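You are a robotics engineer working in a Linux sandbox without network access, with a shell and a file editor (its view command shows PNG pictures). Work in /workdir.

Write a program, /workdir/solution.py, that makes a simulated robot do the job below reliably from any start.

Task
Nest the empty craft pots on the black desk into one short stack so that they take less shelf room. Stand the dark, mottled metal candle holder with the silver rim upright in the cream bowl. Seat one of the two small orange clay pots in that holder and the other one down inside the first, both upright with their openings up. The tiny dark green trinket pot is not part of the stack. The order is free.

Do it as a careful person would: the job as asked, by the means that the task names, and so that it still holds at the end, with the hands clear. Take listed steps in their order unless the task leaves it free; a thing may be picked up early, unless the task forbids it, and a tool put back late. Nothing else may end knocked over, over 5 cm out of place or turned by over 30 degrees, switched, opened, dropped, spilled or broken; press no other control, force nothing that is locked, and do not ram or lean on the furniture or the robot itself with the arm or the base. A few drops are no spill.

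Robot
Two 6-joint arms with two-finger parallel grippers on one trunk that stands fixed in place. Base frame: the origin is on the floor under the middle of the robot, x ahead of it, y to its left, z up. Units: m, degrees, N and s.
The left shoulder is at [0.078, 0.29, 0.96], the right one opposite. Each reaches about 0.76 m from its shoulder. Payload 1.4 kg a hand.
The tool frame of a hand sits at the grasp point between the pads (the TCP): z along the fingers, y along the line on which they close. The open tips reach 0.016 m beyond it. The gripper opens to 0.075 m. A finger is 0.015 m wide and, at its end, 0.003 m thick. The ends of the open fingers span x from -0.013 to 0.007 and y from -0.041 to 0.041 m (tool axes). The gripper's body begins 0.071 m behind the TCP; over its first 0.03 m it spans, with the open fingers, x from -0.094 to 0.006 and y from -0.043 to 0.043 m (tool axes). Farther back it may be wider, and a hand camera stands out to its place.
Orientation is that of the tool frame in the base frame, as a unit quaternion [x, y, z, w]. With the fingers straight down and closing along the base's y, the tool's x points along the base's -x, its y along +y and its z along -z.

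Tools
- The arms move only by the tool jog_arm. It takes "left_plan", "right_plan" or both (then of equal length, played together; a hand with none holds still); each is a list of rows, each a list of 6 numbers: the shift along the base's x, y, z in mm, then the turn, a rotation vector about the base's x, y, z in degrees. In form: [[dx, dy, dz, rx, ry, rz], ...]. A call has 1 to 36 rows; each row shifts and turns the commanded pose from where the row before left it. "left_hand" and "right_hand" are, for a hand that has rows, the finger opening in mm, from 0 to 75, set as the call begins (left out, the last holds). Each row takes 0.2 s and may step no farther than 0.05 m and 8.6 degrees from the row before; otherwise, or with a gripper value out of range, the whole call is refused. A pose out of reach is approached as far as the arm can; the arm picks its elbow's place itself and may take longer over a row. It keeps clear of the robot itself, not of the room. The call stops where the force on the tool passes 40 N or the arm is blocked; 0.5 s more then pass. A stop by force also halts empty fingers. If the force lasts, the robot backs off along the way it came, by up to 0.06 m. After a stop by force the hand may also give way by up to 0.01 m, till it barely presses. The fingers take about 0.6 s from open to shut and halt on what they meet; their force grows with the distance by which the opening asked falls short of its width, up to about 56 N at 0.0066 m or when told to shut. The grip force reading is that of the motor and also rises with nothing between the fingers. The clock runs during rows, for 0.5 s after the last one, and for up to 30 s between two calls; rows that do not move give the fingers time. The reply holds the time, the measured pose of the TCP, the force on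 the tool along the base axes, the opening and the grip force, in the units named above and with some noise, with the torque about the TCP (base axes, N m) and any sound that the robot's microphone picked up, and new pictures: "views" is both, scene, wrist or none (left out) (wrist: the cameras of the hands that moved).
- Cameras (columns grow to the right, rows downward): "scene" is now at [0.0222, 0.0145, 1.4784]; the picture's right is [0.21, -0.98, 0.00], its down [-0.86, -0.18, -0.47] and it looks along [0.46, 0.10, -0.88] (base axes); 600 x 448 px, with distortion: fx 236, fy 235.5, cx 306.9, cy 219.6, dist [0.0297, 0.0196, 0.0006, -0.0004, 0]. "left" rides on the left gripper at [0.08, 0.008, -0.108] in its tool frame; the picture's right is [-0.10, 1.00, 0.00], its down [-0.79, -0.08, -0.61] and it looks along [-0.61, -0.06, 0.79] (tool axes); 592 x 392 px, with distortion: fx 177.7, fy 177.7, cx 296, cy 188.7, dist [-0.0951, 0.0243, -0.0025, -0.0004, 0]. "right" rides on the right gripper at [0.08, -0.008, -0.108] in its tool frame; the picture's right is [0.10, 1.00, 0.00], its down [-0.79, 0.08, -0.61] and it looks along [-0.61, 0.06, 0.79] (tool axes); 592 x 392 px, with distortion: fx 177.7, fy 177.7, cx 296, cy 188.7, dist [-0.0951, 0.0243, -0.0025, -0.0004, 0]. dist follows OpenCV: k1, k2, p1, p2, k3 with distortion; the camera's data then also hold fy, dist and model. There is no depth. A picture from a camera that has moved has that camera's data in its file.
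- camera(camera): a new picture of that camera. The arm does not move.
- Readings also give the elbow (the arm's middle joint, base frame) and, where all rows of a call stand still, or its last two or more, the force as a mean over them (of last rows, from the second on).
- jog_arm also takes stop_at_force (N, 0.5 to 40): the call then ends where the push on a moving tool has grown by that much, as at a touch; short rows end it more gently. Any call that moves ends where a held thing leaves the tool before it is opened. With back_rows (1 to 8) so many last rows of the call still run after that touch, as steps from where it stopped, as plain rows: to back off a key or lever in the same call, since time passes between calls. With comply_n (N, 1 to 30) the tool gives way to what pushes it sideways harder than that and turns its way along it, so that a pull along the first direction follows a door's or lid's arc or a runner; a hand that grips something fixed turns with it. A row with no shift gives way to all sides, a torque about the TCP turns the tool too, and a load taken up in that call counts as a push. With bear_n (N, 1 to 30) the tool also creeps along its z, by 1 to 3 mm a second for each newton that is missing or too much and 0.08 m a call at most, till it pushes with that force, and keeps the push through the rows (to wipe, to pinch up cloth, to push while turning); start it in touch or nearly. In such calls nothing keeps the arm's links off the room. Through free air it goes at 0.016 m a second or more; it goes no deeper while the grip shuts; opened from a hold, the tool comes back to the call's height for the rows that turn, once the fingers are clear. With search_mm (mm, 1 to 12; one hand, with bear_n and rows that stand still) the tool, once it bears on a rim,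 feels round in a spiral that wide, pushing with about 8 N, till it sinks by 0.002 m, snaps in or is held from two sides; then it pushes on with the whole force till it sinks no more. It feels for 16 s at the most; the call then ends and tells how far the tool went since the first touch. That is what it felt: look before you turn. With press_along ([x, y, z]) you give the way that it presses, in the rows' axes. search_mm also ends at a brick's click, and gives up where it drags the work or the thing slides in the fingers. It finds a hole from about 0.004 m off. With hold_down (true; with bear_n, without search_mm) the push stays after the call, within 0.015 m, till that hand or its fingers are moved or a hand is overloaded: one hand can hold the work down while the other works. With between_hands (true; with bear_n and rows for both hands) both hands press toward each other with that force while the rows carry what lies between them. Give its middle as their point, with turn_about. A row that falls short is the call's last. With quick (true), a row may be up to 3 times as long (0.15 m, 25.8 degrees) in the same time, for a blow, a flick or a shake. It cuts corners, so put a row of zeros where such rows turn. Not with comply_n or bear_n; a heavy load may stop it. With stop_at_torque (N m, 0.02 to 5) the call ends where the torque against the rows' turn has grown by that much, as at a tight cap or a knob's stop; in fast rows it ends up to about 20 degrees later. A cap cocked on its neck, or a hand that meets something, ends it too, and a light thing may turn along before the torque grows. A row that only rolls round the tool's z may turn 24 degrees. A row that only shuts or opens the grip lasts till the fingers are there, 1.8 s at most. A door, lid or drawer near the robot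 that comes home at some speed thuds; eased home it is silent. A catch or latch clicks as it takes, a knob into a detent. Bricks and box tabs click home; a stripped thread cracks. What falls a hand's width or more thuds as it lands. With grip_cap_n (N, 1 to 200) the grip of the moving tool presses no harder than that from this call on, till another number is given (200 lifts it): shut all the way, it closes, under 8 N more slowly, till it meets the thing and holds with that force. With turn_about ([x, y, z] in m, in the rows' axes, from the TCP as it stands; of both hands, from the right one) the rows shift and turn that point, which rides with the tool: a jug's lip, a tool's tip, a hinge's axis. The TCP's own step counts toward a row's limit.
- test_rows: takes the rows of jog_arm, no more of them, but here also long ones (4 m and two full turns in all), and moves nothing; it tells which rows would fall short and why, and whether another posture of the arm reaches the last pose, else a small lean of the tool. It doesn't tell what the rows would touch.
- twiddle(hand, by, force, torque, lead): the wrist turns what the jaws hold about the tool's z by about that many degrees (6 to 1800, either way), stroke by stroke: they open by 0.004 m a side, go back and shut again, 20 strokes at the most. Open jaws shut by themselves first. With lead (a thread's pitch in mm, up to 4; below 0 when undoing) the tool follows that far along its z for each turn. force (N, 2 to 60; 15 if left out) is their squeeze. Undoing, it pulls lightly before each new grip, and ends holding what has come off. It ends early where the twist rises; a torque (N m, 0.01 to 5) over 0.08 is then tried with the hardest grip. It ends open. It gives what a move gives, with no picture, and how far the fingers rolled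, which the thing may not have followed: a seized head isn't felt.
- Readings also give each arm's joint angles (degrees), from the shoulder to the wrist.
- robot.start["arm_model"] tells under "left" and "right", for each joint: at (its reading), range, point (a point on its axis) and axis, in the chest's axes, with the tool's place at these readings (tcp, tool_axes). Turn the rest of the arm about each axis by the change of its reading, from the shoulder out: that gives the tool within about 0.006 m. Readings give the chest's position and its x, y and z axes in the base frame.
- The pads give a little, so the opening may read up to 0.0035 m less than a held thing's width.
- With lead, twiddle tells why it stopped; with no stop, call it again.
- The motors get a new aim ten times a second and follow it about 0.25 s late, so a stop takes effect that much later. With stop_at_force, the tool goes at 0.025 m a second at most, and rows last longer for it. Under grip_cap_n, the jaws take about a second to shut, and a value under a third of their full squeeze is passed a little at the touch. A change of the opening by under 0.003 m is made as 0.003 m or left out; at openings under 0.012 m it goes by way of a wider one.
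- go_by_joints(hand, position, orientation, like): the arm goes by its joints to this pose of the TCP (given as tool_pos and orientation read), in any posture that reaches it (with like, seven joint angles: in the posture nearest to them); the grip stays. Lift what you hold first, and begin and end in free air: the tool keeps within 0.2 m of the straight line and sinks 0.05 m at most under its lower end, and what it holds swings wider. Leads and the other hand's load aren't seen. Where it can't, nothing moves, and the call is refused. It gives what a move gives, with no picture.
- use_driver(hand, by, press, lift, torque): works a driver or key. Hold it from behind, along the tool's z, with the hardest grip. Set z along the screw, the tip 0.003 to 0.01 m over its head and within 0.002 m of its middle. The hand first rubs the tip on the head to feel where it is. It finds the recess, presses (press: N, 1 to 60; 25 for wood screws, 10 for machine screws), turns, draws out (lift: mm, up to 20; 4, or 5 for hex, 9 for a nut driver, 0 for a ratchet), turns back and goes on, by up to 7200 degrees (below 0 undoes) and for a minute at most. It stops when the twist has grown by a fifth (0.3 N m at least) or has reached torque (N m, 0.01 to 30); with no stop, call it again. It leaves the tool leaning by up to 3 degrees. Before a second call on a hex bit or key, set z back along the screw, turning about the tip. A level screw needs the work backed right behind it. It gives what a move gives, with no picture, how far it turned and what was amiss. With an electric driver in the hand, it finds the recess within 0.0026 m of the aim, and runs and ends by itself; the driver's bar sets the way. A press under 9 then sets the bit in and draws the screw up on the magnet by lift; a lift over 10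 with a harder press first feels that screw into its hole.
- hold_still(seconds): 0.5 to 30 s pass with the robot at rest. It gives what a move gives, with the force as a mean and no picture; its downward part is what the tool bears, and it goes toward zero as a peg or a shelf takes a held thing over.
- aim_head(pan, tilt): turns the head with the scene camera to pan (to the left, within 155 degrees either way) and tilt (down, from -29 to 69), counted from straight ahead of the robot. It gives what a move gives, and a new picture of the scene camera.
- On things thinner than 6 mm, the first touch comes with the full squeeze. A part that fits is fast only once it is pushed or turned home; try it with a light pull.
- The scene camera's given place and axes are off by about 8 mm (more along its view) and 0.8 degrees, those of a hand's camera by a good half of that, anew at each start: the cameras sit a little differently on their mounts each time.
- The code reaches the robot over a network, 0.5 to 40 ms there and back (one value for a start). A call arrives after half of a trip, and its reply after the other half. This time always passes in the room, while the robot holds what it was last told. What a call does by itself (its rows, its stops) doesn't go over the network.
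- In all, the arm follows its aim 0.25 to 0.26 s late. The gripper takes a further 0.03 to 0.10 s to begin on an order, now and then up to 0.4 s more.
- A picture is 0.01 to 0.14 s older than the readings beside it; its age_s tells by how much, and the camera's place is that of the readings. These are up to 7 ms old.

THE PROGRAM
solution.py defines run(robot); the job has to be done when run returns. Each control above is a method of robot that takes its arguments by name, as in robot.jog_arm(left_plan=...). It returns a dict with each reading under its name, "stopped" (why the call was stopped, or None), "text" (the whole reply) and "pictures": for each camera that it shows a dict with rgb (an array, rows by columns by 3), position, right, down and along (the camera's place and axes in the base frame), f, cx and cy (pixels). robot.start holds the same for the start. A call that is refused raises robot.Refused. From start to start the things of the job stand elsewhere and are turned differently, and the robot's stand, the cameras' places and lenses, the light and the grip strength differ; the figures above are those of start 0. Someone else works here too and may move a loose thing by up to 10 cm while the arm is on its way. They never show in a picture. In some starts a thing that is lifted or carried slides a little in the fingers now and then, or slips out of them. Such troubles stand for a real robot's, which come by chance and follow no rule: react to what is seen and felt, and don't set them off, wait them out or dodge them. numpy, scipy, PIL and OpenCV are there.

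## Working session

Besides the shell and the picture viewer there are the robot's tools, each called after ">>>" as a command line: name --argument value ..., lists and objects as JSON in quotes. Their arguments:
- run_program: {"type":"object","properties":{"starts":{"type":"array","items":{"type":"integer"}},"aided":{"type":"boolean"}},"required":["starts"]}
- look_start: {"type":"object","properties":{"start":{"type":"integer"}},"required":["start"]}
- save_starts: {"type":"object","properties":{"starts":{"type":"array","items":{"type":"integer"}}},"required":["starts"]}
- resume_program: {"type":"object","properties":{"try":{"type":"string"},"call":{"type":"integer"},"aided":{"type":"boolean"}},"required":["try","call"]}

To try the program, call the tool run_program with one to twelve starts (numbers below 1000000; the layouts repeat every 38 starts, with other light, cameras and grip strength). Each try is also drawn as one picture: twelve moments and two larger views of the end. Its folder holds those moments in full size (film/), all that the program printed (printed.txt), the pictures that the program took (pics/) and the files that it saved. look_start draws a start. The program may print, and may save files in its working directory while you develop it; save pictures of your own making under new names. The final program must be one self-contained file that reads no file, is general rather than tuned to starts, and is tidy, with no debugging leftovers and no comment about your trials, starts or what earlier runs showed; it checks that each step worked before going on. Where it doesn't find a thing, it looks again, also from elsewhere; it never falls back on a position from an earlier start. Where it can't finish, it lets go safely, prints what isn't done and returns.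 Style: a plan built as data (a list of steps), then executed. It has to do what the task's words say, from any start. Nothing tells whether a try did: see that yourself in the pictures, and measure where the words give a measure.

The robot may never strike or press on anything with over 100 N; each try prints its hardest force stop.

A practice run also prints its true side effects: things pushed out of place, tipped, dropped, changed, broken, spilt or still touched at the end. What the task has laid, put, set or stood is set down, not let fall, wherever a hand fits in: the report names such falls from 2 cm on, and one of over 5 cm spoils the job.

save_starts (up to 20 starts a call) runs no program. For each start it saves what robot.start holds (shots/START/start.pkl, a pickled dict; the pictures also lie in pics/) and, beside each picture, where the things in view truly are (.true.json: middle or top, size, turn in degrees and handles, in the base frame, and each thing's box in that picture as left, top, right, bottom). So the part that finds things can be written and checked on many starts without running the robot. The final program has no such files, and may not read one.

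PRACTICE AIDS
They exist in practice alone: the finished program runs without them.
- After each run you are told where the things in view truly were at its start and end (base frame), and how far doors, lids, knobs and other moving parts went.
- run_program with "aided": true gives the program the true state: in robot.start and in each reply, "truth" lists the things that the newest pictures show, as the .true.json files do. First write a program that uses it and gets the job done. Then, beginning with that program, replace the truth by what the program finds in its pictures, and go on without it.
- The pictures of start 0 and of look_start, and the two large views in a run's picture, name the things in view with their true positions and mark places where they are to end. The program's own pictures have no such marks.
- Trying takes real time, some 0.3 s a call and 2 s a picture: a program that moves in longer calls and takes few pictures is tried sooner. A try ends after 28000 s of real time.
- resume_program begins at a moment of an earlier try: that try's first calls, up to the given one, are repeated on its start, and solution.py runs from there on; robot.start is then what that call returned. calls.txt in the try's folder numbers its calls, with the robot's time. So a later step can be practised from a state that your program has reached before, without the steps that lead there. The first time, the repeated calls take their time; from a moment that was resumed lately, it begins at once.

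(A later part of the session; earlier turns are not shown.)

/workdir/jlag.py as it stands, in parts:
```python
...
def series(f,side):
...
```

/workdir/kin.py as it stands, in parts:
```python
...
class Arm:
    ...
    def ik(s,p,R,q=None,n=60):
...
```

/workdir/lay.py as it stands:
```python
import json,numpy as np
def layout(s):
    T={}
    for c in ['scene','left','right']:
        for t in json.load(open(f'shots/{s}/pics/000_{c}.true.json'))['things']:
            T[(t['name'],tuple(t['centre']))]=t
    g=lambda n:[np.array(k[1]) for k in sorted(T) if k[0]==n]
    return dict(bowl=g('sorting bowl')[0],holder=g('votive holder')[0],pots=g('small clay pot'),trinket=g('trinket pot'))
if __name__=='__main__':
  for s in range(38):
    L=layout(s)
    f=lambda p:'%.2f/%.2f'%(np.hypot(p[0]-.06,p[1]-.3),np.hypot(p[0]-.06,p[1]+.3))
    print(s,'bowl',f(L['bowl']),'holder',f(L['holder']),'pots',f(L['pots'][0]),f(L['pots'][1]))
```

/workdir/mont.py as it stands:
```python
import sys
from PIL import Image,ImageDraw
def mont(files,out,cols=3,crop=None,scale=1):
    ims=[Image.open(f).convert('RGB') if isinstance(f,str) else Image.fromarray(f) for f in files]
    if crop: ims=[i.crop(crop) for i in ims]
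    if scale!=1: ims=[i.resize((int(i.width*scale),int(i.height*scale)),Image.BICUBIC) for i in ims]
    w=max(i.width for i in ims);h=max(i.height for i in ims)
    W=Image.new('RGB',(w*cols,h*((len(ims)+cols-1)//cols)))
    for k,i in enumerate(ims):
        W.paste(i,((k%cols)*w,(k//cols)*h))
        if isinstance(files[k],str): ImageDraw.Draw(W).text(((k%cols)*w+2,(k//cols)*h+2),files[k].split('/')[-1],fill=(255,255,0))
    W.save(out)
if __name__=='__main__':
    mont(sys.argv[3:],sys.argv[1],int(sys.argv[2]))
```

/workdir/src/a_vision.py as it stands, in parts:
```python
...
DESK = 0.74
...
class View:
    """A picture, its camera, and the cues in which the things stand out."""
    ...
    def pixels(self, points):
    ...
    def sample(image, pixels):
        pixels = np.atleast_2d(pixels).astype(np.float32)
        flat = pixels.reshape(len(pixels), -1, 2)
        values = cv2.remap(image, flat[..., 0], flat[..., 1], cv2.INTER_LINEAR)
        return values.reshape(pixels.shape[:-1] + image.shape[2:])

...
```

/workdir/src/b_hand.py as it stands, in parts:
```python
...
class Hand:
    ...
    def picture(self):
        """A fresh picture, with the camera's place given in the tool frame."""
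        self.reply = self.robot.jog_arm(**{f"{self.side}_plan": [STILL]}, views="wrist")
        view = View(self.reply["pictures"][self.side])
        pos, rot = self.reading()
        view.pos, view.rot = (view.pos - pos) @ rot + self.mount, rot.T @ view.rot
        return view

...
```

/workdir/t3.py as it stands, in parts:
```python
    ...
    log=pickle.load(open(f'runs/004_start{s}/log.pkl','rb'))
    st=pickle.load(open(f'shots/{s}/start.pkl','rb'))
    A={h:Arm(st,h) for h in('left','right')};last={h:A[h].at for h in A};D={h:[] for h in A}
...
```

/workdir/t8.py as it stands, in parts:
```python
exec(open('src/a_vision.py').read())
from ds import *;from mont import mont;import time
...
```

```bash
cd /workdir && python3 jlag.py runs/006_start30/log.pkl right | cut -c1-150; python3 lay.py
```

```text
6 dqc [ 0.  0.  0.  0.  0.  0.] dq [ 0.  0.  0.  0.  0.  0.] err [-0.6 -0.6  0.9 -0.8 -0.7 -0.6] mm [-0.7 -1.6 -0.9] fk [-0.   0.   0.1 -0. ]
11 dqc [-35.7   7.5 -15.4  23.6  -3.3 -10.5] dq [-35.9   7.4 -15.1  23.1  -3.5 -10.4] err [-0.1 -0.1 -0.   0.2 -0.2 -0.2] mm [-0.7  0.5  0.5] fk [-0. 
64 dqc [ 83.9  54.2 -39.2  -0.8   6.6  14.3] dq [ 83.5  53.  -38.   -1.3   6.2  13.8] err [ 0.3  1.  -1.2  0.7  0.2  0.4] mm [-0.5  2.7 -2.6] fk [-0.1
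66 dqc [  1.8   1.1  10.6 -11.   -0.7   3.5] dq [  1.7   1.2   9.8 -10.5  -0.5   3.4] err [ 0.4  0.9 -0.4  0.2 -0.   0.5] mm [-2.9  1.6 -5.3] fk [-0. 
67 dqc [ 0.3  0.9 -0.4  0.2 -0.   0.4] dq [ 0.4  0.8 -0.1  0.3  0.   0.4] err [ 0.2  1.  -0.6  0.1 -0.1  0.6] mm [-1.4  2.2 -4.7] fk [ 0.   0.  -0.   
69 dqc [-0.   3.8  4.2 -8.2 -0.3 -0.1] dq [ 0.2  3.7  3.8 -8.  -0.1  0.3] err [ 0.   1.1 -0.2 -0.  -0.3  0.2] mm [-2.1 -0.7 -7.3] fk [ 0.  -0.1  0.1 -
70 dqc [-0.3  0.2  0.3 -0.3 -0.2 -0.2] dq [-0.3  0.4  0.1 -0.1 -0.2 -0.1] err [-0.   0.9 -0.  -0.2 -0.2  0.1] mm [-1.6 -0.6 -6.5] fk [-0.1 -0.   0.   
72 dqc [ 0.   0.2 -0.2 -0.   0.2  0.1] dq [-0.   0.1  0.1 -0.   0.1 -0. ] err [ 0.   1.  -0.3 -0.3 -0.1  0.3] mm [-0.8  0.4 -6.3] fk [ 0.   0.   0.1 -
73 dqc [ 0.  -0.1 -0.  -0.3  0.1  0. ] dq [ 0.   0.  -0.  -0.7  0.   0. ] err [ 0.   0.9 -0.3  0.1 -0.1  0.3] mm [-1.4 -0.7 -5.3] fk [-0.   0.1  0.  -
74 dqc [-0.  -0.1 -0.   0.3  0.1  0. ] dq [ 0.  -0.   0.2  0.1  0.   0. ] err [-0.   0.8 -0.5  0.4 -0.   0.3] mm [-0.7 -0.7 -3.8] fk [-0.   0.   0.1 -
75 dqc [-0.  -0.1 -0.2  0.2  0.1 -0. ] dq [-0.  -0.  -0.   0.1 -0.1 -0. ] err [-0.   0.7 -0.6  0.5  0.1  0.3] mm [ 0.  -0.4 -2.5] fk [-0.1  0.   0.1 -
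76 dqc [-0.  -0.1 -0.2  0.1  0.1  0. ] dq [ 0.1  0.1 -0.3  0.7  0.2  0.2] err [-0.1  0.5 -0.5 -0.1  0.   0.1] mm [ 1.9  0.5 -2. ] fk [ 0.   0.1 -0.1  
77 dqc [-0.1 -0.2  0.1 -0.5 -0.1 -0.2] dq [-0.1  0.1 -0.3 -0.2 -0.  -0.1] err [-0.1  0.3  0.  -0.4 -0.   0. ] mm [ 0.9 -0.  -2.3] fk [-0.1  0.1 -0.1  
80 dqc [-0.  -6.1 -9.7 15.9  0.   0.1] dq [-0.1 -5.  -8.9 15.1 -0.  -0.1] err [-0.  -0.7 -0.8  0.4  0.   0.2] mm [ 2.7  2.1  8.7] fk [ 0.   0.   0.  -
81 dqc [ 0.1 -1.1 -0.4  0.5  0.   0.1] dq [-0.  -1.3 -0.6  0.8  0.   0.1] err [ 0.  -0.5 -0.6  0.1  0.   0.1] mm [ 2.2  2.4  6.3] fk [ 0.   0.  -0.1  
83 dqc [-37.8 -21.2  28.7  -8.4  -0.2  -1.5] dq [-37.4 -20.8  27.4  -7.7   0.1  -1.1] err [-0.3 -1.   0.8 -0.6 -0.2 -0.2] mm [-0.4 -1.7  2.3] fk [ 0. 
84 dqc [-0.5 -0.2  1.4 -1.  -0.3 -0.6] dq [-0.7 -0.2  1.2 -0.7 -0.5 -0.5] err [-0.2 -1.   1.  -1.  -0.1 -0.2] mm [-0.1 -1.3  1.4] fk [ 0. -0.  0.  0.]
86 dqc [  3.2  -1.5   8.7 -10.    1.8   2.4] dq [  2.6  -1.9   9.3 -10.4   1.4   1.7] err [ 0.4 -0.5  0.4 -0.6  0.3  0.4] mm [ 0.9  1.9  1.5] fk [-0. 
87 dqc [ 0.6  0.4 -0.3 -0.1  0.5  0.5] dq [ 0.4  0.   0.  -0.1  0.1  0.4] err [ 0.6 -0.1  0.  -0.5  0.6  0.5] mm [ 1.7  2.5  0.4] fk [-0.  0. -0. -0.]
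89 dqc [-1.6  0.2  2.4 -4.4 -4.3 -0.8] dq [-1.   0.   1.8 -4.  -3.4 -0.4] err [ 0.   0.   0.7 -0.9 -0.2  0.1] mm [-0.7  0.8 -2.8] fk [ 0. -0.  0. -0.]
90 dqc [-0.3  0.6  0.2 -0.2 -0.4 -0.3] dq [-0.2  0.2  0.4 -0.4 -0.3 -0.2] err [-0.   0.5  0.5 -0.7 -0.4 -0. ] mm [-0.8  0.8 -4.3] fk [ 0.   0.1 -0.  -
91 dqc [-0.1  0.4 -0.2  0.1 -0.2 -0.1] dq [-0.1  0.1  0.3 -0.4 -0.3 -0.3] err [ 0.   0.8 -0.  -0.3 -0.2  0.2] mm [-0.3  0.8 -4.1] fk [ 0.  -0.1  0.1 -
92 dqc [-0.   3.3  3.  -6.3 -0.  -0. ] dq [-0.   3.5  2.4 -5.6 -0.  -0. ] err [ 0.   0.6  0.6 -1.  -0.2  0.2] mm [-1.3  0.6 -5.4] fk [ 0.  -0.  -0.  -
94 dqc [ 0.7  2.1  1.5 -5.1  0.8  0.3] dq [ 0.3  1.3  0.9 -2.8  0.1 -0. ] err [ 0.4  1.5  1.2 -3.2  0.5  0.6] mm [  1.4   1.9 -11.9] fk [ 0.   0.   0.
95 dqc [ 0.   0.6  0.3 -0.9  0.   0. ] dq [-0.  0. -0. -0. -0. -0.] err [ 0.4  2.   1.5 -4.1  0.5  0.6] mm [  1.2   1.9 -15.8] fk [ 0.   0.1 -0.1 -0.1
96 dqc [ 0.   0.6  0.3 -0.9  0.   0. ] dq [ 0.  -0.   0.1 -0.2  0.   0. ] err [ 0.4  2.6  1.7 -4.7  0.5  0.6] mm [  1.    1.9 -19.6] fk [ 0.  -0.   0.
100 dqc [-0.5 -8.7 -7.6 16.1 -1.1 -0.6] dq [-0.2 -7.  -7.  14.8 -0.4 -0.3] err [ 0.1 -0.5  0.1 -0.3  0.   0.3] mm [ 1.5  1.2  2.6] fk [-0.1  0.  -0.1 
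102 dqc [-0.1 -2.2 -5.3  8.4 -0.4 -0.2] dq [-0.  -2.4 -4.4  7.6 -0.3 -0. ] err [ 0.  -0.3 -0.8  0.5 -0.   0. ] mm [ 2.7  0.7  5.2] fk [ 0.  -0.1  0.2 
103 dqc [-52.4 -31.    6.1  17.   -3.4 -17.1] dq [-52.6 -30.7   4.9  17.5  -3.3 -17.3] err [ 0.2 -0.5  0.4 -0.1 -0.1  0.2] mm [-0.4  2.3 -0. ] fk [ 0.
104 dqc [ 61.2  25.6   4.3 -28.2   8.4  18.7] dq [ 61.   24.5   4.6 -27.6   7.9  18.4] err [ 0.4  0.6  0.2 -0.7  0.4  0.6] mm [ 0.7  1.8 -3.5] fk [ 0.
106 dqc [ -0.4   6.1   6.7 -12.4  -0.5  -0.2] dq [ -0.3   5.6   6.5 -12.2  -0.2  -0.1] err [ 0.3  1.   0.4 -0.9  0.1  0.5] mm [-1.2  1.3 -6.6] fk [-0.
107 dqc [ 0.2  0.5 -0.1 -0.1  0.4  0.5] dq [ 0.3  0.7  0.  -0.1  0.5  0.5] err [ 0.2  0.8  0.3 -0.8  0.   0.4] mm [-0.6  1.4 -5.2] fk [-0.  -0.   0.1 
109 dqc [ -0.    7.    3.4 -10.4   0.1   0.3] dq [  0.1   6.8   3.1 -10.2   0.    0.2] err [ 0.1  1.   0.6 -1.   0.1  0.5] mm [-3.2 -0.1 -7.4] fk [ 0.
110 dqc [-0.1 -0.1  0.5 -0.2  0.   0. ] dq [-0.3 -0.   0.7 -0.7 -0.2  0.2] err [ 0.3  0.9  0.3 -0.6  0.3  0.3] mm [-2.9  0.7 -5.8] fk [ 0.  -0.   0.1 
111 dqc [ 0.2 -0.1 -0.2  0.4  0.2 -0.1] dq [ 0.2  0.  -0.1  0.2  0.  -0. ] err [ 0.3  0.7  0.2 -0.3  0.4  0.2] mm [-2.3  0.2 -4.6] fk [ 0.  0.  0.  0.
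112 dqc [ 0.  -0.2 -0.1  0.3  0.1 -0.1] dq [-0.  -0.1  0.2 -0.1 -0.  -0. ] err [ 0.3  0.7 -0.1 -0.   0.6  0.2] mm [-1.2  0.2 -3.3] fk [-0.  -0.1  0.2 
113 dqc [ 0.  -0.1 -0.3  0.3  0.2 -0.1] dq [ 0.1  0.1 -0.1  0.4  0.2  0.1] err [ 0.3  0.5 -0.3 -0.1  0.5  0. ] mm [ 1.   0.5 -1.6] fk [ 0.1  0.   0.1 
114 dqc [-0.  -0.2 -0.2 -0.1 -0.  -0.1] dq [-0.1 -0.   0.   0.  -0.1 -0.4] err [ 0.3  0.4 -0.5 -0.2  0.6  0.3] mm [ 3.   1.3 -0.2] fk [-0.  -0.   0.1 
116 dqc [ 0.   0.3 -0.5  0.4  0.2  0.1] dq [ 0.1 -0.  -0.3  0.1  0.1  0.1] err [ 0.3  0.7 -0.6  0.   0.7  0.3] mm [ 2.3  0.4 -1.4] fk [-0.  -0.1  0.1 
117 dqc [-0.   0.1 -0.3  0.1  0.1  0.3] dq [-0.1  0.1 -0.9  0.8  0.3  0.1] err [ 0.3  0.7 -0.  -0.6  0.6  0.5] mm [ 0.4  0.5 -3.7] fk [ 0.  0.  0.  0.
118 dqc [ 0.   0.1  0.5 -0.6 -0.1  0.2] dq [ 0.   0.  -0.  -0.1  0.   0. ] err [ 0.3  0.8  0.5 -1.   0.5  0.6] mm [-1.7  0.3 -5.7] fk [ 0.1  0.1 -0.  
119 dqc [-0.   0.1  0.5 -0.5 -0.1  0.1] dq [ 0.   0.   0.3 -0.4 -0.1  0. ] err [ 0.3  0.8  0.8 -1.1  0.4  0.7] mm [-3.5 -0.2 -6.8] fk [-0.   0.1 -0.  
120 dqc [-0.   0.   0.3 -0.1 -0.   0.1] dq [ 0.  -0.   0.7 -0.5  0.   0.3] err [ 0.2  0.9  0.4 -0.6  0.3  0.5] mm [-2.7 -0.2 -5.9] fk [ 0.   0.   0.1 
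123 dqc [  0.1 -11.2  -8.1  19.3   0.1   0.5] dq [-0.1 -9.6 -7.  19.  -0.1  0.3] err [ 0.3 -0.8 -0.6 -0.5  0.5  0.4] mm [ 6.2  2.9  7.5] fk [-0. -0. -
124 dqc [ 0.1 -0.8 -1.2  0.3  0.  -0.2] dq [ 0.  -0.7 -1.7  0.9  0.1  0. ] err [ 0.4 -0.8 -0.1 -1.   0.5  0.2] mm [ 5.5  2.7  6. ] fk [ 0. -0.  0. -0.
126 dqc [ 17.   44.4 -70.   25.9  -0.7  -0.6] dq [ 17.1  43.5 -70.3  26.1  -0.7  -0.4] err [ 0.3 -0.   0.2 -1.2  0.5  0. ] mm [ 2.7  3.5 -0. ] fk [ 0.
128 dqc [ 0.7 -0.7  8.4 -8.5  1.9 -0.2] dq [ 0.5 -0.1  8.7 -8.4  1.1 -0.2] err [ 0.5 -0.7  0.1 -1.4  1.2  0. ] mm [ 4.9  4.9  6.8] fk [ 0.  -0.1  0.3 
129 dqc [ 0.4 -0.2 -0.1 -0.4  0.7 -0.2] dq [ 0.4  0.1 -0.2 -0.4  1.  -0.1] err [ 0.5 -1.   0.1 -1.5  1.  -0.1] mm [ 5.1  5.8  9.7] fk [ 0.  -0.   0.1 
130 dqc [ 0.  -0.3  0.  -0.1 -0.1 -0.1] dq [ 0.1 -0.  -0.1 -0.1 -0.  -0.1] err [ 0.5 -1.3  0.2 -1.4  0.9 -0.1] mm [  4.9   5.8  11.8] fk [ 0.1  0.1  0
131 dqc [-0.  -0.3  0.1  0.1 -0.1 -0. ] dq [ 0.  -0.1  0.1 -0.   0.   0. ] err [ 0.5 -1.5  0.2 -1.3  0.8 -0.1] mm [  4.9   6.   13.9] fk [-0.  -0.   0
132 dqc [-0.  -0.2 -0.   0.1 -0.1 -0. ] dq [ 0. -0. -0. -0.  0.  0.] err [ 0.5 -1.7  0.2 -1.2  0.7 -0.2] mm [  4.6   5.9  15.5] fk [-0.  -0.   0.1 -0.
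134 dqc [ 0.5 -0.7  0.8  1.   0.1  0.2] dq [ 0.5 -1.1  1.1  0.3 -0.   0. ] err [ 0.4 -1.4 -0.1 -0.5  0.8  0. ] mm [  3.1   4.4  13.2] fk [ 0.  -0.   0
135 dqc [-0.   0.1 -0.2  0.7 -0.   0.1] dq [ 0.1  0.1 -0.2  0.7  0.   0.1] err [ 0.3 -1.4 -0.1 -0.6  0.7  0. ] mm [  3.6   3.9  13.1] fk [-0.   0.1  0
136 dqc [-0.   1.4  5.2 -6.6 -0.   0. ] dq [ 0.   0.1  4.7 -5.8 -0.  -0.1] err [ 0.3  0.   0.4 -1.4  0.7  0.1] mm [ 2.6  3.  -0.8] fk [-0.   0.1 -0.1 
137 dqc [-0.1  1.4  0.  -0.5 -0.1  0.1] dq [-0.   1.2  0.3 -0.6  0.1  0.1] err [ 0.2  0.2  0.1 -1.3  0.6  0.1] mm [ 3.5  2.9 -1. ] fk [-0.   0.  -0.1 
138 dqc [-0.1  0.4 -0.2 -0.  -0.1  0. ] dq [-0.   0.   0.2 -0.3  0.  -0. ] err [ 0.1  0.5 -0.3 -1.1  0.4  0.2] mm [ 3.8  2.7 -2.3] fk [-0.  -0.1  0.1 
140 dqc [-0.2  1.8  0.1 -1.2 -0.3 -0.1] dq [-0.2  1.3  0.  -1.6 -0.1 -0. ] err [ 0.1  1.  -0.3 -0.6  0.2  0.2] mm [ 1.   1.  -6.9] fk [-0.  -0.1  0.2 
141 dqc [ 0.   0.3  0.4 -0.7  0.   0. ] dq [ 0.   0.1  0.1 -0.4  0.2  0.1] err [ 0.   1.2  0.1 -0.9 -0.   0.1] mm [ 0.   0.8 -9.9] fk [ 0.  -0.1  0.2 
142 dqc [-0.   0.3  0.3 -0.6 -0.   0. ] dq [ 0.1  0.3 -0.2 -0.3  0.2 -0.1] err [-0.1  1.2  0.5 -1.3 -0.2  0.3] mm [ -0.7  -0.4 -12.4] fk [ 0.  -0.1  0
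146 dqc [ 0.1 -4.2 -9.9 12.4  0.8 -0.1] dq [  0.1  -2.3 -10.2  12.5   0.5  -0.1] err [ 0.2 -0.8  0.2 -0.5  0.1  0.3] mm [ 1.   2.5  6. ] fk [ 0.  -0.1
148 dqc [  0.1   1.4 -10.2   8.7   0.5  -0.2] dq [  0.    0.1 -10.3   8.4   0.4  -0. ] err [ 0.2  0.6  0.4 -0.1  0.1  0.1] mm [-1.8  0.5 -7.1] fk [-0.
149 dqc [-78.6 -71.8  69.    1.6 -11.  -18.1] dq [-78.2 -70.7  68.4   1.8 -10.8 -18. ] err [-0.3 -0.5  1.  -0.4 -0.1 -0.1] mm [-2.5  1.  -3.1] fk [ 0.
0 bowl 0.49/0.68 holder 0.70/0.65 pots 0.32/0.71 0.58/0.55
1 bowl 0.57/0.71 holder 0.74/0.57 pots 0.39/0.61 0.59/0.55
2 bowl 0.75/0.66 holder 0.60/0.49 pots 0.48/0.51 0.66/0.73
3 bowl 0.69/0.69 holder 0.90/0.77 pots 0.71/0.56 0.60/0.72
4 bowl 0.71/0.84 holder 0.79/0.69 pots 0.40/0.61 0.56/0.62
5 bowl 0.67/0.65 holder 0.83/0.64 pots 0.47/0.44 0.47/0.66
6 bowl 0.50/0.62 holder 0.72/0.52 pots 0.35/0.46 0.33/0.59
7 bowl 0.61/0.66 holder 0.74/0.50 pots 0.59/0.48 0.51/0.71
8 bowl 0.72/0.74 holder 0.62/0.52 pots 0.42/0.49 0.44/0.70
9 bowl 0.56/0.78 holder 0.56/0.62 pots 0.50/0.46 0.40/0.64
10 bowl 0.70/0.85 holder 0.78/0.76 pots 0.56/0.76 0.64/0.66
11 bowl 0.50/0.70 holder 0.73/0.73 pots 0.34/0.73 0.58/0.56
12 bowl 0.68/0.75 holder 0.87/0.76 pots 0.62/0.61 0.74/0.62
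13 bowl 0.54/0.82 holder 0.74/0.71 pots 0.33/0.69 0.48/0.46
14 bowl 0.70/0.77 holder 0.68/0.46 pots 0.62/0.57 0.63/0.82
15 bowl 0.61/0.83 holder 0.67/0.74 pots 0.37/0.76 0.52/0.55
16 bowl 0.64/0.61 holder 0.61/0.43 pots 0.42/0.54 0.53/0.74
17 bowl 0.57/0.57 holder 0.72/0.54 pots 0.38/0.48 0.44/0.75
18 bowl 0.64/0.76 holder 0.87/0.73 pots 0.55/0.56 0.66/0.59
19 bowl 0.69/0.84 holder 0.86/0.76 pots 0.54/0.60 0.64/0.57
20 bowl 0.64/0.65 holder 0.66/0.46 pots 0.41/0.45 0.45/0.71
21 bowl 0.64/0.72 holder 0.74/0.57 pots 0.38/0.66 0.47/0.51
22 bowl 0.55/0.69 holder 0.67/0.52 pots 0.45/0.47 0.46/0.76
23 bowl 0.69/0.65 holder 0.73/0.42 pots 0.62/0.43 0.57/0.69
24 bowl 0.63/0.75 holder 0.64/0.61 pots 0.49/0.59 0.74/0.57
25 bowl 0.61/0.69 holder 0.81/0.62 pots 0.50/0.45 0.69/0.44
26 bowl 0.56/0.72 holder 0.75/0.51 pots 0.37/0.62 0.63/0.55
27 bowl 0.47/0.54 holder 0.74/0.46 pots 0.40/0.72 0.60/0.45
28 bowl 0.64/0.69 holder 0.67/0.54 pots 0.53/0.40 0.43/0.61
29 bowl 0.69/0.72 holder 0.75/0.58 pots 0.48/0.61 0.59/0.55
30 bowl 0.57/0.54 holder 0.65/0.36 pots 0.42/0.44 0.64/0.73
31 bowl 0.70/0.71 holder 0.78/0.62 pots 0.42/0.65 0.54/0.56
32 bowl 0.69/0.71 holder 0.66/0.39 pots 0.43/0.64 0.52/0.60
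33 bowl 0.73/0.77 holder 0.67/0.48 pots 0.50/0.49 0.44/0.65
34 bowl 0.71/0.66 holder 0.66/0.47 pots 0.48/0.49 0.59/0.74
35 bowl 0.70/0.73 holder 0.75/0.61 pots 0.52/0.61 0.58/0.75
36 bowl 0.77/0.68 holder 0.66/0.45 pots 0.44/0.47 0.41/0.61
37 bowl 0.70/0.73 holder 0.74/0.56 pots 0.66/0.42 0.55/0.63
```

```bash
cd /workdir && python3 -c "
from mont import mont
import glob
fs=sorted(glob.glob('runs/006_start30/look*.jpg'))
mont([fs[i] for i in (21,22,23,24,25,26,27,28,29)],'v/a.png',3,(330,60,930,500),0.85)
"
```

```text
(no output)
```

View /workdir/v/a.png

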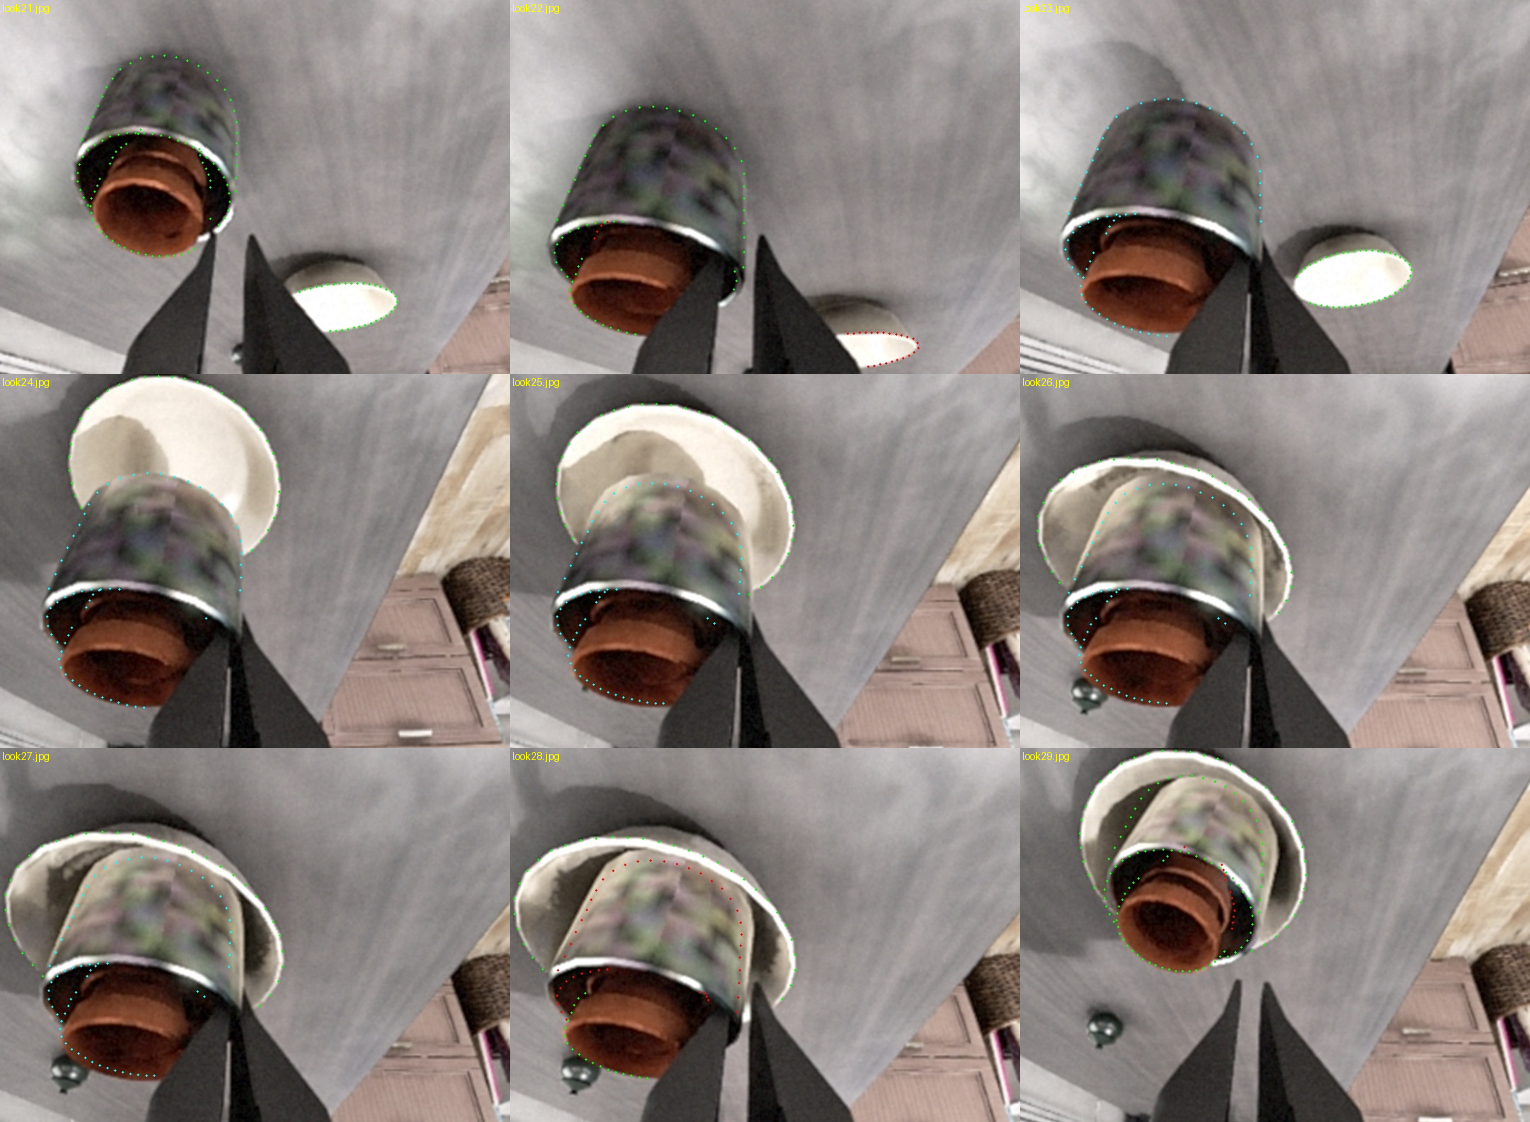

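```bash
cd /workdir && cat > top.py <<'E'
import pickle,sys,numpy as np,cv2
exec(open('src/a_vision.py').read())
from lay import layout
from mont import mont
def topview(view,res=0.003):
    xs=np.arange(1.0,0.15,-res);ys=np.arange(0.65,-0.65,-res)
    P=np.stack(list(np.meshgrid(xs,ys,indexing='ij'))+[np.full((len(xs),len(ys)),DESK)],-1)
    return view.sample(view.rgb,view.pixels(P)).astype(np.uint8),lambda p:(int((0.65-p[1])/res),int((1.0-p[0])/res))
if __name__=='__main__':
    ims=[]
    for s in map(int,sys.argv[1:]):
        d=pickle.load(open(f'shots/{s}/start.pkl','rb'))
        im,px=topview(View(d['pictures']['scene']));im=im.copy()
        L=layout(s)
        for b in (0.3,-0.3):
            for r in (0.57,0.70): cv2.circle(im,px((0.06,b)),int(r/0.003),(0,255,255) if b>0 else (255,0,255),1)
        for p,r,c in [(L['bowl'],.064,(255,255,0)),(L['holder'],.042,(0,0,255))]+[(p,.027,(255,0,0)) for p in L['pots']]+[(p,.026,(0,255,0)) for p in L['trinket']]:
            cv2.circle(im,px(p),int(r/0.003),c,1)
        cv2.putText(im,str(s),(5,20),0,0.7,(255,255,0),2)
        ims.append(im)
    mont(ims,'v/a.png',3)
E
python3 top.py 3 4 10 11 12 13 15 18 19 33 35 14
```

```text
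(no output)
```

View /workdir/v/a.png

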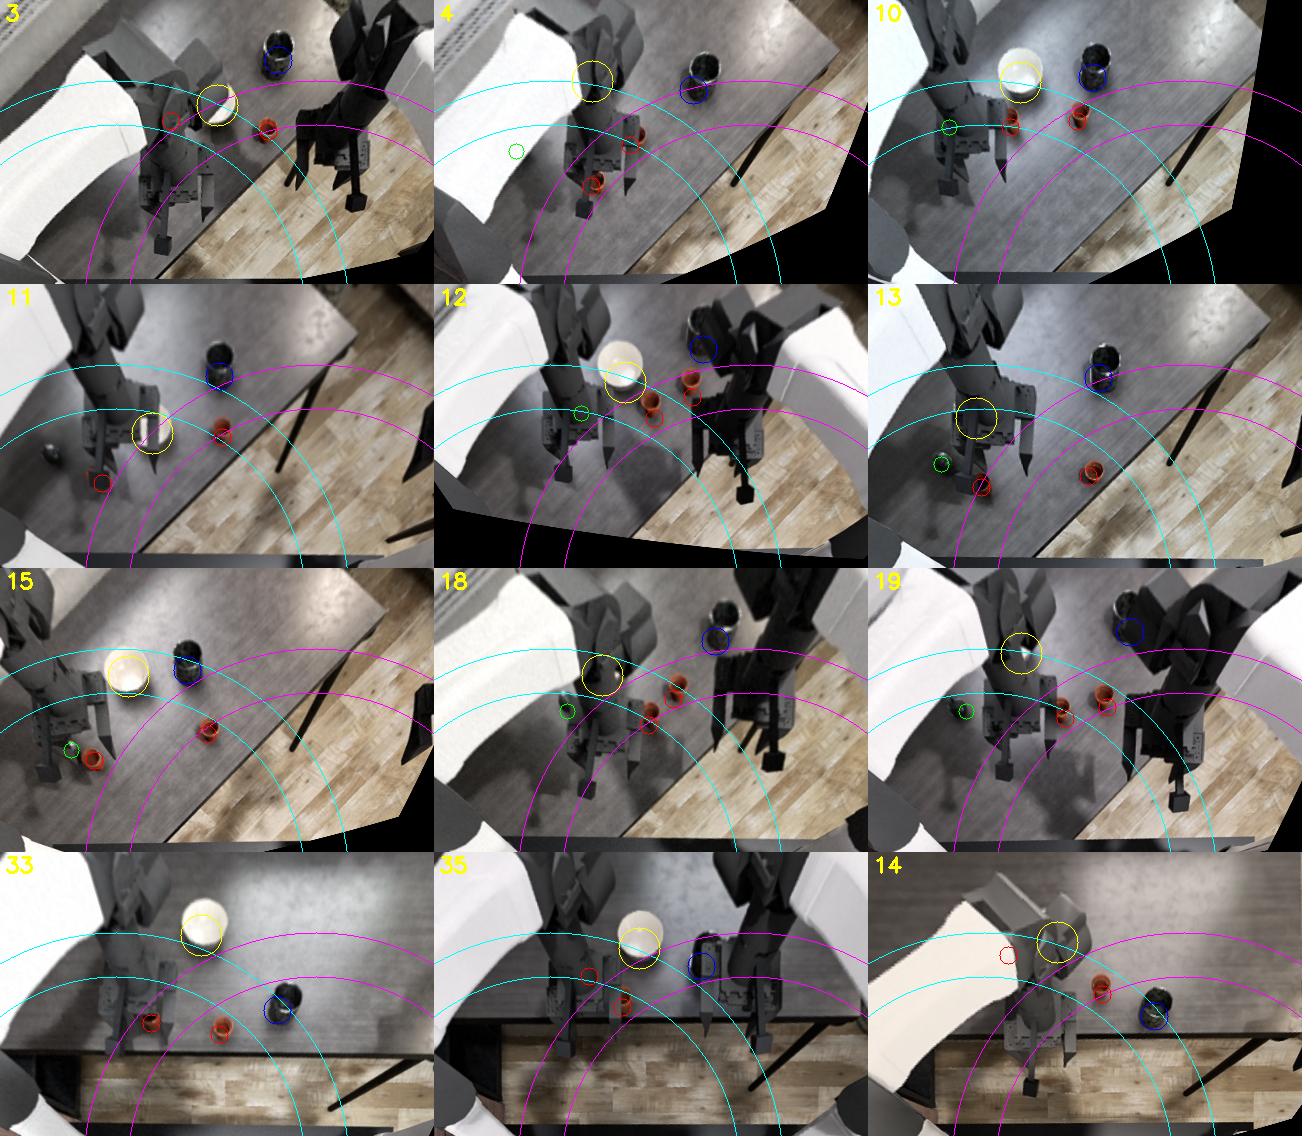

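```bash
cd /workdir && cat > t9.py <<'E'
from jlag import *
import glob
for f in sorted(glob.glob('runs/004_*/log.pkl'))+['runs/006_start30/log.pkl']:
  for side in ('left','right'):
    o=series(f,side)
    o=[x for x in o if x[6]]
    if len(o)<6: continue
    E=np.array([b[2]-b[3] for a,b in zip(o,o[1:])]);D=np.array([b[3]-a[3] for a,b in zip(o,o[1:])])
    ok=np.abs(E).max(1)<3
    m=lambda s:np.array([np.median(E[ok&(s*D[:,j]>0.8),j]) if (ok&(s*D[:,j]>0.8)).any() else np.nan for j in range(6)])
    sd=np.array([np.std((E[:,j]-np.where(D[:,j]>0,m(1)[j],m(-1)[j]))[ok&(abs(D[:,j])>0.8)]) for j in range(6)])
    print(f[5:16],side[0],len(o),'up',m(1),'down',m(-1),'sd',sd)
E
python3 t9.py 2>/dev/null
```

```text
(no output)
```

```bash
cd /workdir && python3 t9.py 2>&1 | tail -5; cat ds.py; ls runs; python3 -c "
import pickle
s,log=pickle.load(open('runs/004_start0/log.pkl','rb')) if False else (None,None)
d=pickle.load(open('runs/004_start0/log.pkl','rb')); print(type(d),len(d)); print([type(x) for x in d][:3]); print(d[1] if not isinstance(d[1],(list,tuple)) else [type(y) for y in d[1]][:4])"
```

```text
    o=series(f,side)
  File "/workdir/jlag.py", line 6, in series
    s,log=pickle.load(open(f,'rb'))
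    ^^^^^
ValueError: too many values to unpack (expected 2)
import pickle,glob,numpy as np
def views(pat='runs/004_start*'):
    for d in sorted(glob.glob(pat),key=lambda d:int(d.split('start')[1])):
        for o in pickle.load(open(d+'/log.pkl','rb')):
            for n,p in o['pictures'].items():
                yield int(d.split('start')[1]),o['tag'],n,p,o
003_start27
004_start0
004_start10
004_start13
004_start19
004_start2
004_start23
004_start3
004_start30
004_start33
004_start5
004_start6
004_start8
005_start10
006_start30
<class 'list'> 21
[<class 'dict'>, <class 'dict'>, <class 'dict'>]
{'stopped': None, 'text': "t: 5.5\nleft_tool_pos: [0.2479, 0.4959, 1.019]\nleft_orientation: [-0.258, 0.951, 0.043, 0.165]\nleft_ft_force: [-1.3, -2.3, -2.3]\nleft_mean force: [-1.52, -2.48, -2.04]\nleft_ft_torque: [-0.01, 0.04, 0.08]\nleft_opening: 0.075\nleft_finger_force: 0.0\nleft_joint angles: [-47.2, -7.6, 0.0, 102.6, 66.3, 84.2, -15.9]\nleft_elbow: [0.05, 0.289, 1.222]\nright_tool_pos: [0.25, -0.5006, 1.0199]\nright_orientation: [0.253, 0.952, -0.046, 0.165]\nright_ft_force: [1.9, -2.4, 3.0]\nright_mean force: [2.61, -2.42, 2.84]\nright_ft_torque: [-0.01, 0.08, 0.04]\nright_opening: 0.075\nright_finger_force: 0.0\nright_joint angles: [-47.3, -6.8, 0.0, 101.6, 66.3, 84.4, -16.7]\nright_elbow: [0.0531, -0.2921, 1.2219]\nright joints allow a turn about the tool's z of: [140.0, -100.0]\nchest position: [0.0001, 0.0001, 0.9601]\nchest axes: [[1.0, 0.0, 0.0], [0.0, 1.0, 0.0], [0.0, 0.0, 1.0]]\nhead pan, tilt: [12.0, 61.7]", 't': 5.5, 'left_tool_pos': [0.2479, 0.4959, 1.019], 'left_orientation': [-0.258, 0.951, 0.043, 0.165], 'left_ft_force': [-1.3, -2.3, -2.3], 'left_mean force': [-1.52, -2.48, -2.04], 'left_ft_torque': [-0.01, 0.04, 0.08], 'left_opening': 0.075, 'left_finger_force':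 0.0, 'left_joint angles': [-47.2, -7.6, 0.0, 102.6, 66.3, 84.2, -15.9], 'left_elbow': [0.05, 0.289, 1.222], 'right_tool_pos': [0.25, -0.5006, 1.0199], 'right_orientation': [0.253, 0.952, -0.046, 0.165], 'right_ft_force': [1.9, -2.4, 3.0], 'right_mean force': [2.61, -2.42, 2.84], 'right_ft_torque': [-0.01, 0.08, 0.04], 'right_opening': 0.075, 'right_finger_force': 0.0, 'right_joint angles': [-47.3, -6.8, 0.0, 101.6, 66.3, 84.4, -16.7], 'right_elbow': [0.0531, -0.2921, 1.2219], "right joints allow a turn about the tool's z of": [140.0, -100.0], 'chest position': [0.0001, 0.0001, 0.9601], 'chest axes': [[1.0, 0.0, 0.0], [0.0, 1.0, 0.0], [0.0, 0.0, 1.0]], 'head pan, tilt': [12.0, 61.7], 'truth': [{'name': 'votive holder', 'centre': [0.665, -0.056, 0.771], 'size': [0.084, 0.084, 0.062], 'yaw': 109.0, 'tilt': 0, 'foot_top_z': [0.74, 0.802]}, {'name': 'sorting bowl', 'centre': [0.539, 0.188, 0.762], 'size': [0.128, 0.122, 0.043], 'yaw': -6.0, 'tilt': 0, 'foot_top_z': [0.74, 0.783]}, {'name': 'small clay pot', 'centre': [0.542, -0.031, 0.763], 'size': [0.054, 0.047, 0.047], 'yaw': 15.0, 'tilt': 0, 'foot_top_z': [0.74, 0.787]}, {'name': 'small clay pot', 'centre': [0.378, 0.333, 0.763], 'size': [0.054, 0.047, 0.047], 'yaw': 70.0, 'tilt': 0, 'foot_top_z': [0.74, 0.787]}, {'name': 'trinket pot lid', 'centre': [0.444, 0.447, 0.781], 'size': [0.038, 0.038, 0.021], 'yaw': -45.0, 'tilt': 0, 'foot_top_z': [0.771, 0.792]}, {'name': 'trinket pot', 'centre': [0.444, 0.447, 0.757], 'size': [0.052, 0.052, 0.034], 'yaw': -45.0, 'tilt': 0, 'foot_top_z': [0.74, 0.774]}], 'pictures': {'right': {'position': array([ 0.1498, -0.452 ,  1.0944]), 'right': array([ 0.4133,  0.9099, -0.0364]), 'down': array([ 0.5036, -0.195 ,  0.8417]), 'along': array([ 0.7587, -0.3662, -0.5387]), 'f': 177.7, 'cx': 296.0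, 'cy': 188.7, 'fy': 177.7, 'dist': array([-0.0951,  0.0243, -0.0025, -0.0004,  0.    ]), 'model': 'radial', 'age_s': 0.038, 'rgb': array([[[211, 200, 180],
        [212, 200, 181],
        [213, 199, 180],
        ...,
        [130, 129, 134],
        [105, 104, 107],
        [103, 104, 106]],

       [[210, 199, 177],
        [212, 200, 179],
        [213, 201, 180],
        ...,
        [107, 109, 111],
        [ 99,  99, 100],
        [103, 105, 106]],

       [[210, 198, 177],
        [208, 197, 175],
        [213, 201, 181],
        ...,
        [ 99, 101, 101],
        [107, 108, 109],
        [127, 127, 129]],

       ...,

       [[116, 116, 112],
        [119, 120, 117],
        [122, 121, 116],
        ...,
        [ 59,  54,  50],
        [ 71,  66,  61],
        [105,  99,  94]],

       [[115, 116, 111],
        [116, 115, 112],
        [119, 116, 112],
        ...,
        [ 62,  56,  50],
        [ 66,  59,  54],
        [ 79,  73,  69]],

       [[117, 115, 110],
        [114, 113, 107],
        [115, 112, 108],
        ...,
        [ 70,  66,  60],
        [ 74,  69,  61],
        [ 77,  73,  67]]], shape=(392, 592, 3), dtype=uint8)}}, 'tag': 'park', 'cmd': (array([ 0.25, -0.5 ,  1.02]), array([[-0.81379768,  0.5       ,  0.29619813],
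       [ 0.46984631,  0.8660254 , -0.17101007],
       [-0.34202014,  0.        , -0.93969262]]))}
```

```bash
cd /workdir && cat > t9.py <<'E'
from jlag import *
import glob,warnings
warnings.simplefilter('ignore')
for f in sorted(glob.glob('runs/004_*/log.pkl')):
  s=int(f.split('start')[1].split('/')[0]);st=pickle.load(open(f'shots/{s}/start.pkl','rb'))
  log=pickle.load(open(f,'rb'))
  for side in ('left','right'):
    arm=Arm(st,side);E=[];Q=[]
    for r in log:
        if side in r['pictures'] and r.get('cmd'):
            q=np.array(r[f'{side}_joint angles'])[[0,1,3,4,5,6]]
            q2,_=arm.ik(np.array(r[f'{side}_tool_pos']),Rot.from_quat(r[f'{side}_orientation']).as_matrix(),q)
            qc,e=arm.ik(*r['cmd'],q); E.append(qc-q2);Q.append(q2)
    if len(E)<6: continue
    E=np.array(E)[1:];D=np.diff(Q,axis=0)
    ok=np.abs(E).max(1)<3
    m=lambda s:np.array([np.median(E[ok&(s*D[:,j]>0.8),j]) if (ok&(s*D[:,j]>0.8)).any() else np.nan for j in range(6)])
    print(s,side[0],len(E),'up',m(1),'down',m(-1))
E
python3 t9.py 2>&1 | tail -30
```

```text
0 l 7 up [ 0.   0.7  0.1  0.6 -0.3 -0.4] down [-0.3 -0.  -0.7 -0.3 -0.3 -0.2]
0 r 7 up [ 0.3  0.6  0.2  0.5 -0.4 -0.3] down [ 0.2  0.6 -2.8 -0.4 -0.3 -0. ]
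10 l 10 up [ 0.2  0.8 -0.6  0.  -0.3 -0.3] down [-0.1  0.7 -0.4 -0.3  0.1  0.4]
13 l 7 up [ nan  2.  -1.8  0.9  nan  nan] down [ 1.5  0.8 -1.8  1.1  0.5  0.7]
13 r 7 up [ 0.3  1.  -0.   0.2 -0.4 -0.4] down [ 0.3 -0.1 -0.6 -0.2 -0.2 -0. ]
19 l 7 up [ 0.1  1.3 -0.9  0.4 -0.3 -0.1] down [-0.2  0.1 -0.7  0.2 -0.4 -0.3]
19 r 7 up [ nan  2.3 -2.7  0.1  nan  nan] down [ 0.7 -0.3  nan  1.1 -0.2  0.7]
2 l 7 up [ 0.3  0.4  0.9  0.3 -0.2 -0.2] down [-0.1  0.3 -0.3 -0.9 -0.5 -0.2]
2 r 7 up [ 0.2  0.8 -0.1  0.3 -0.3 -0.3] down [-0.1 -0.4  0.  -0.1 -0.7 -0.3]
23 r 10 up [ 0.1  0.3  1.1  0.3 -0.2 -0.3] down [-0.4 -1.1  0.5 -0.5 -0.5 -0.6]
3 r 10 up [ 0.3 -0.  -2.8  nan -0.1 -0.1] down [ nan  nan  0.5 -0.5  nan  nan]
30 l 7 up [ 0.2  0.4  0.4  0.4 -0.3 -0.4] down [-0.5  0.5 -0.7 -0.6 -0.5 -0.5]
30 r 7 up [ nan  1.8 -0.8  0.5  nan  nan] down [ 0.8  0.3 -2.4  0.7  0.1  0.1]
33 l 7 up [ 0.1  0.8 -0.9  0.9 -0.4 -0.4] down [-0.4 -0.2  0.1 -0.  -0.6 -0.5]
33 r 7 up [ 0.1  0.4  0.7  0.6 -0.3 -0.5] down [-0.2 -0.6  0.2 -0.2 -0.4 -0.4]
5 r 10 up [ 0.   1.3 -0.6  0.5 -0.5 -0.4] down [-0.1  0.4 -1.4  0.1 -0.5 -0.2]
6 l 10 up [ 0.3  0.9  0.2 -0.6  nan  nan] down [-0.1 -0.7 -0.8 -0.5 -0.4  0. ]
8 l 10 up [ 0.   0.9 -0.4  0.3 -0.2 -0.3] down [-0.3 -0.2 -0.3 -0.1 -0.7 -0.2]
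```

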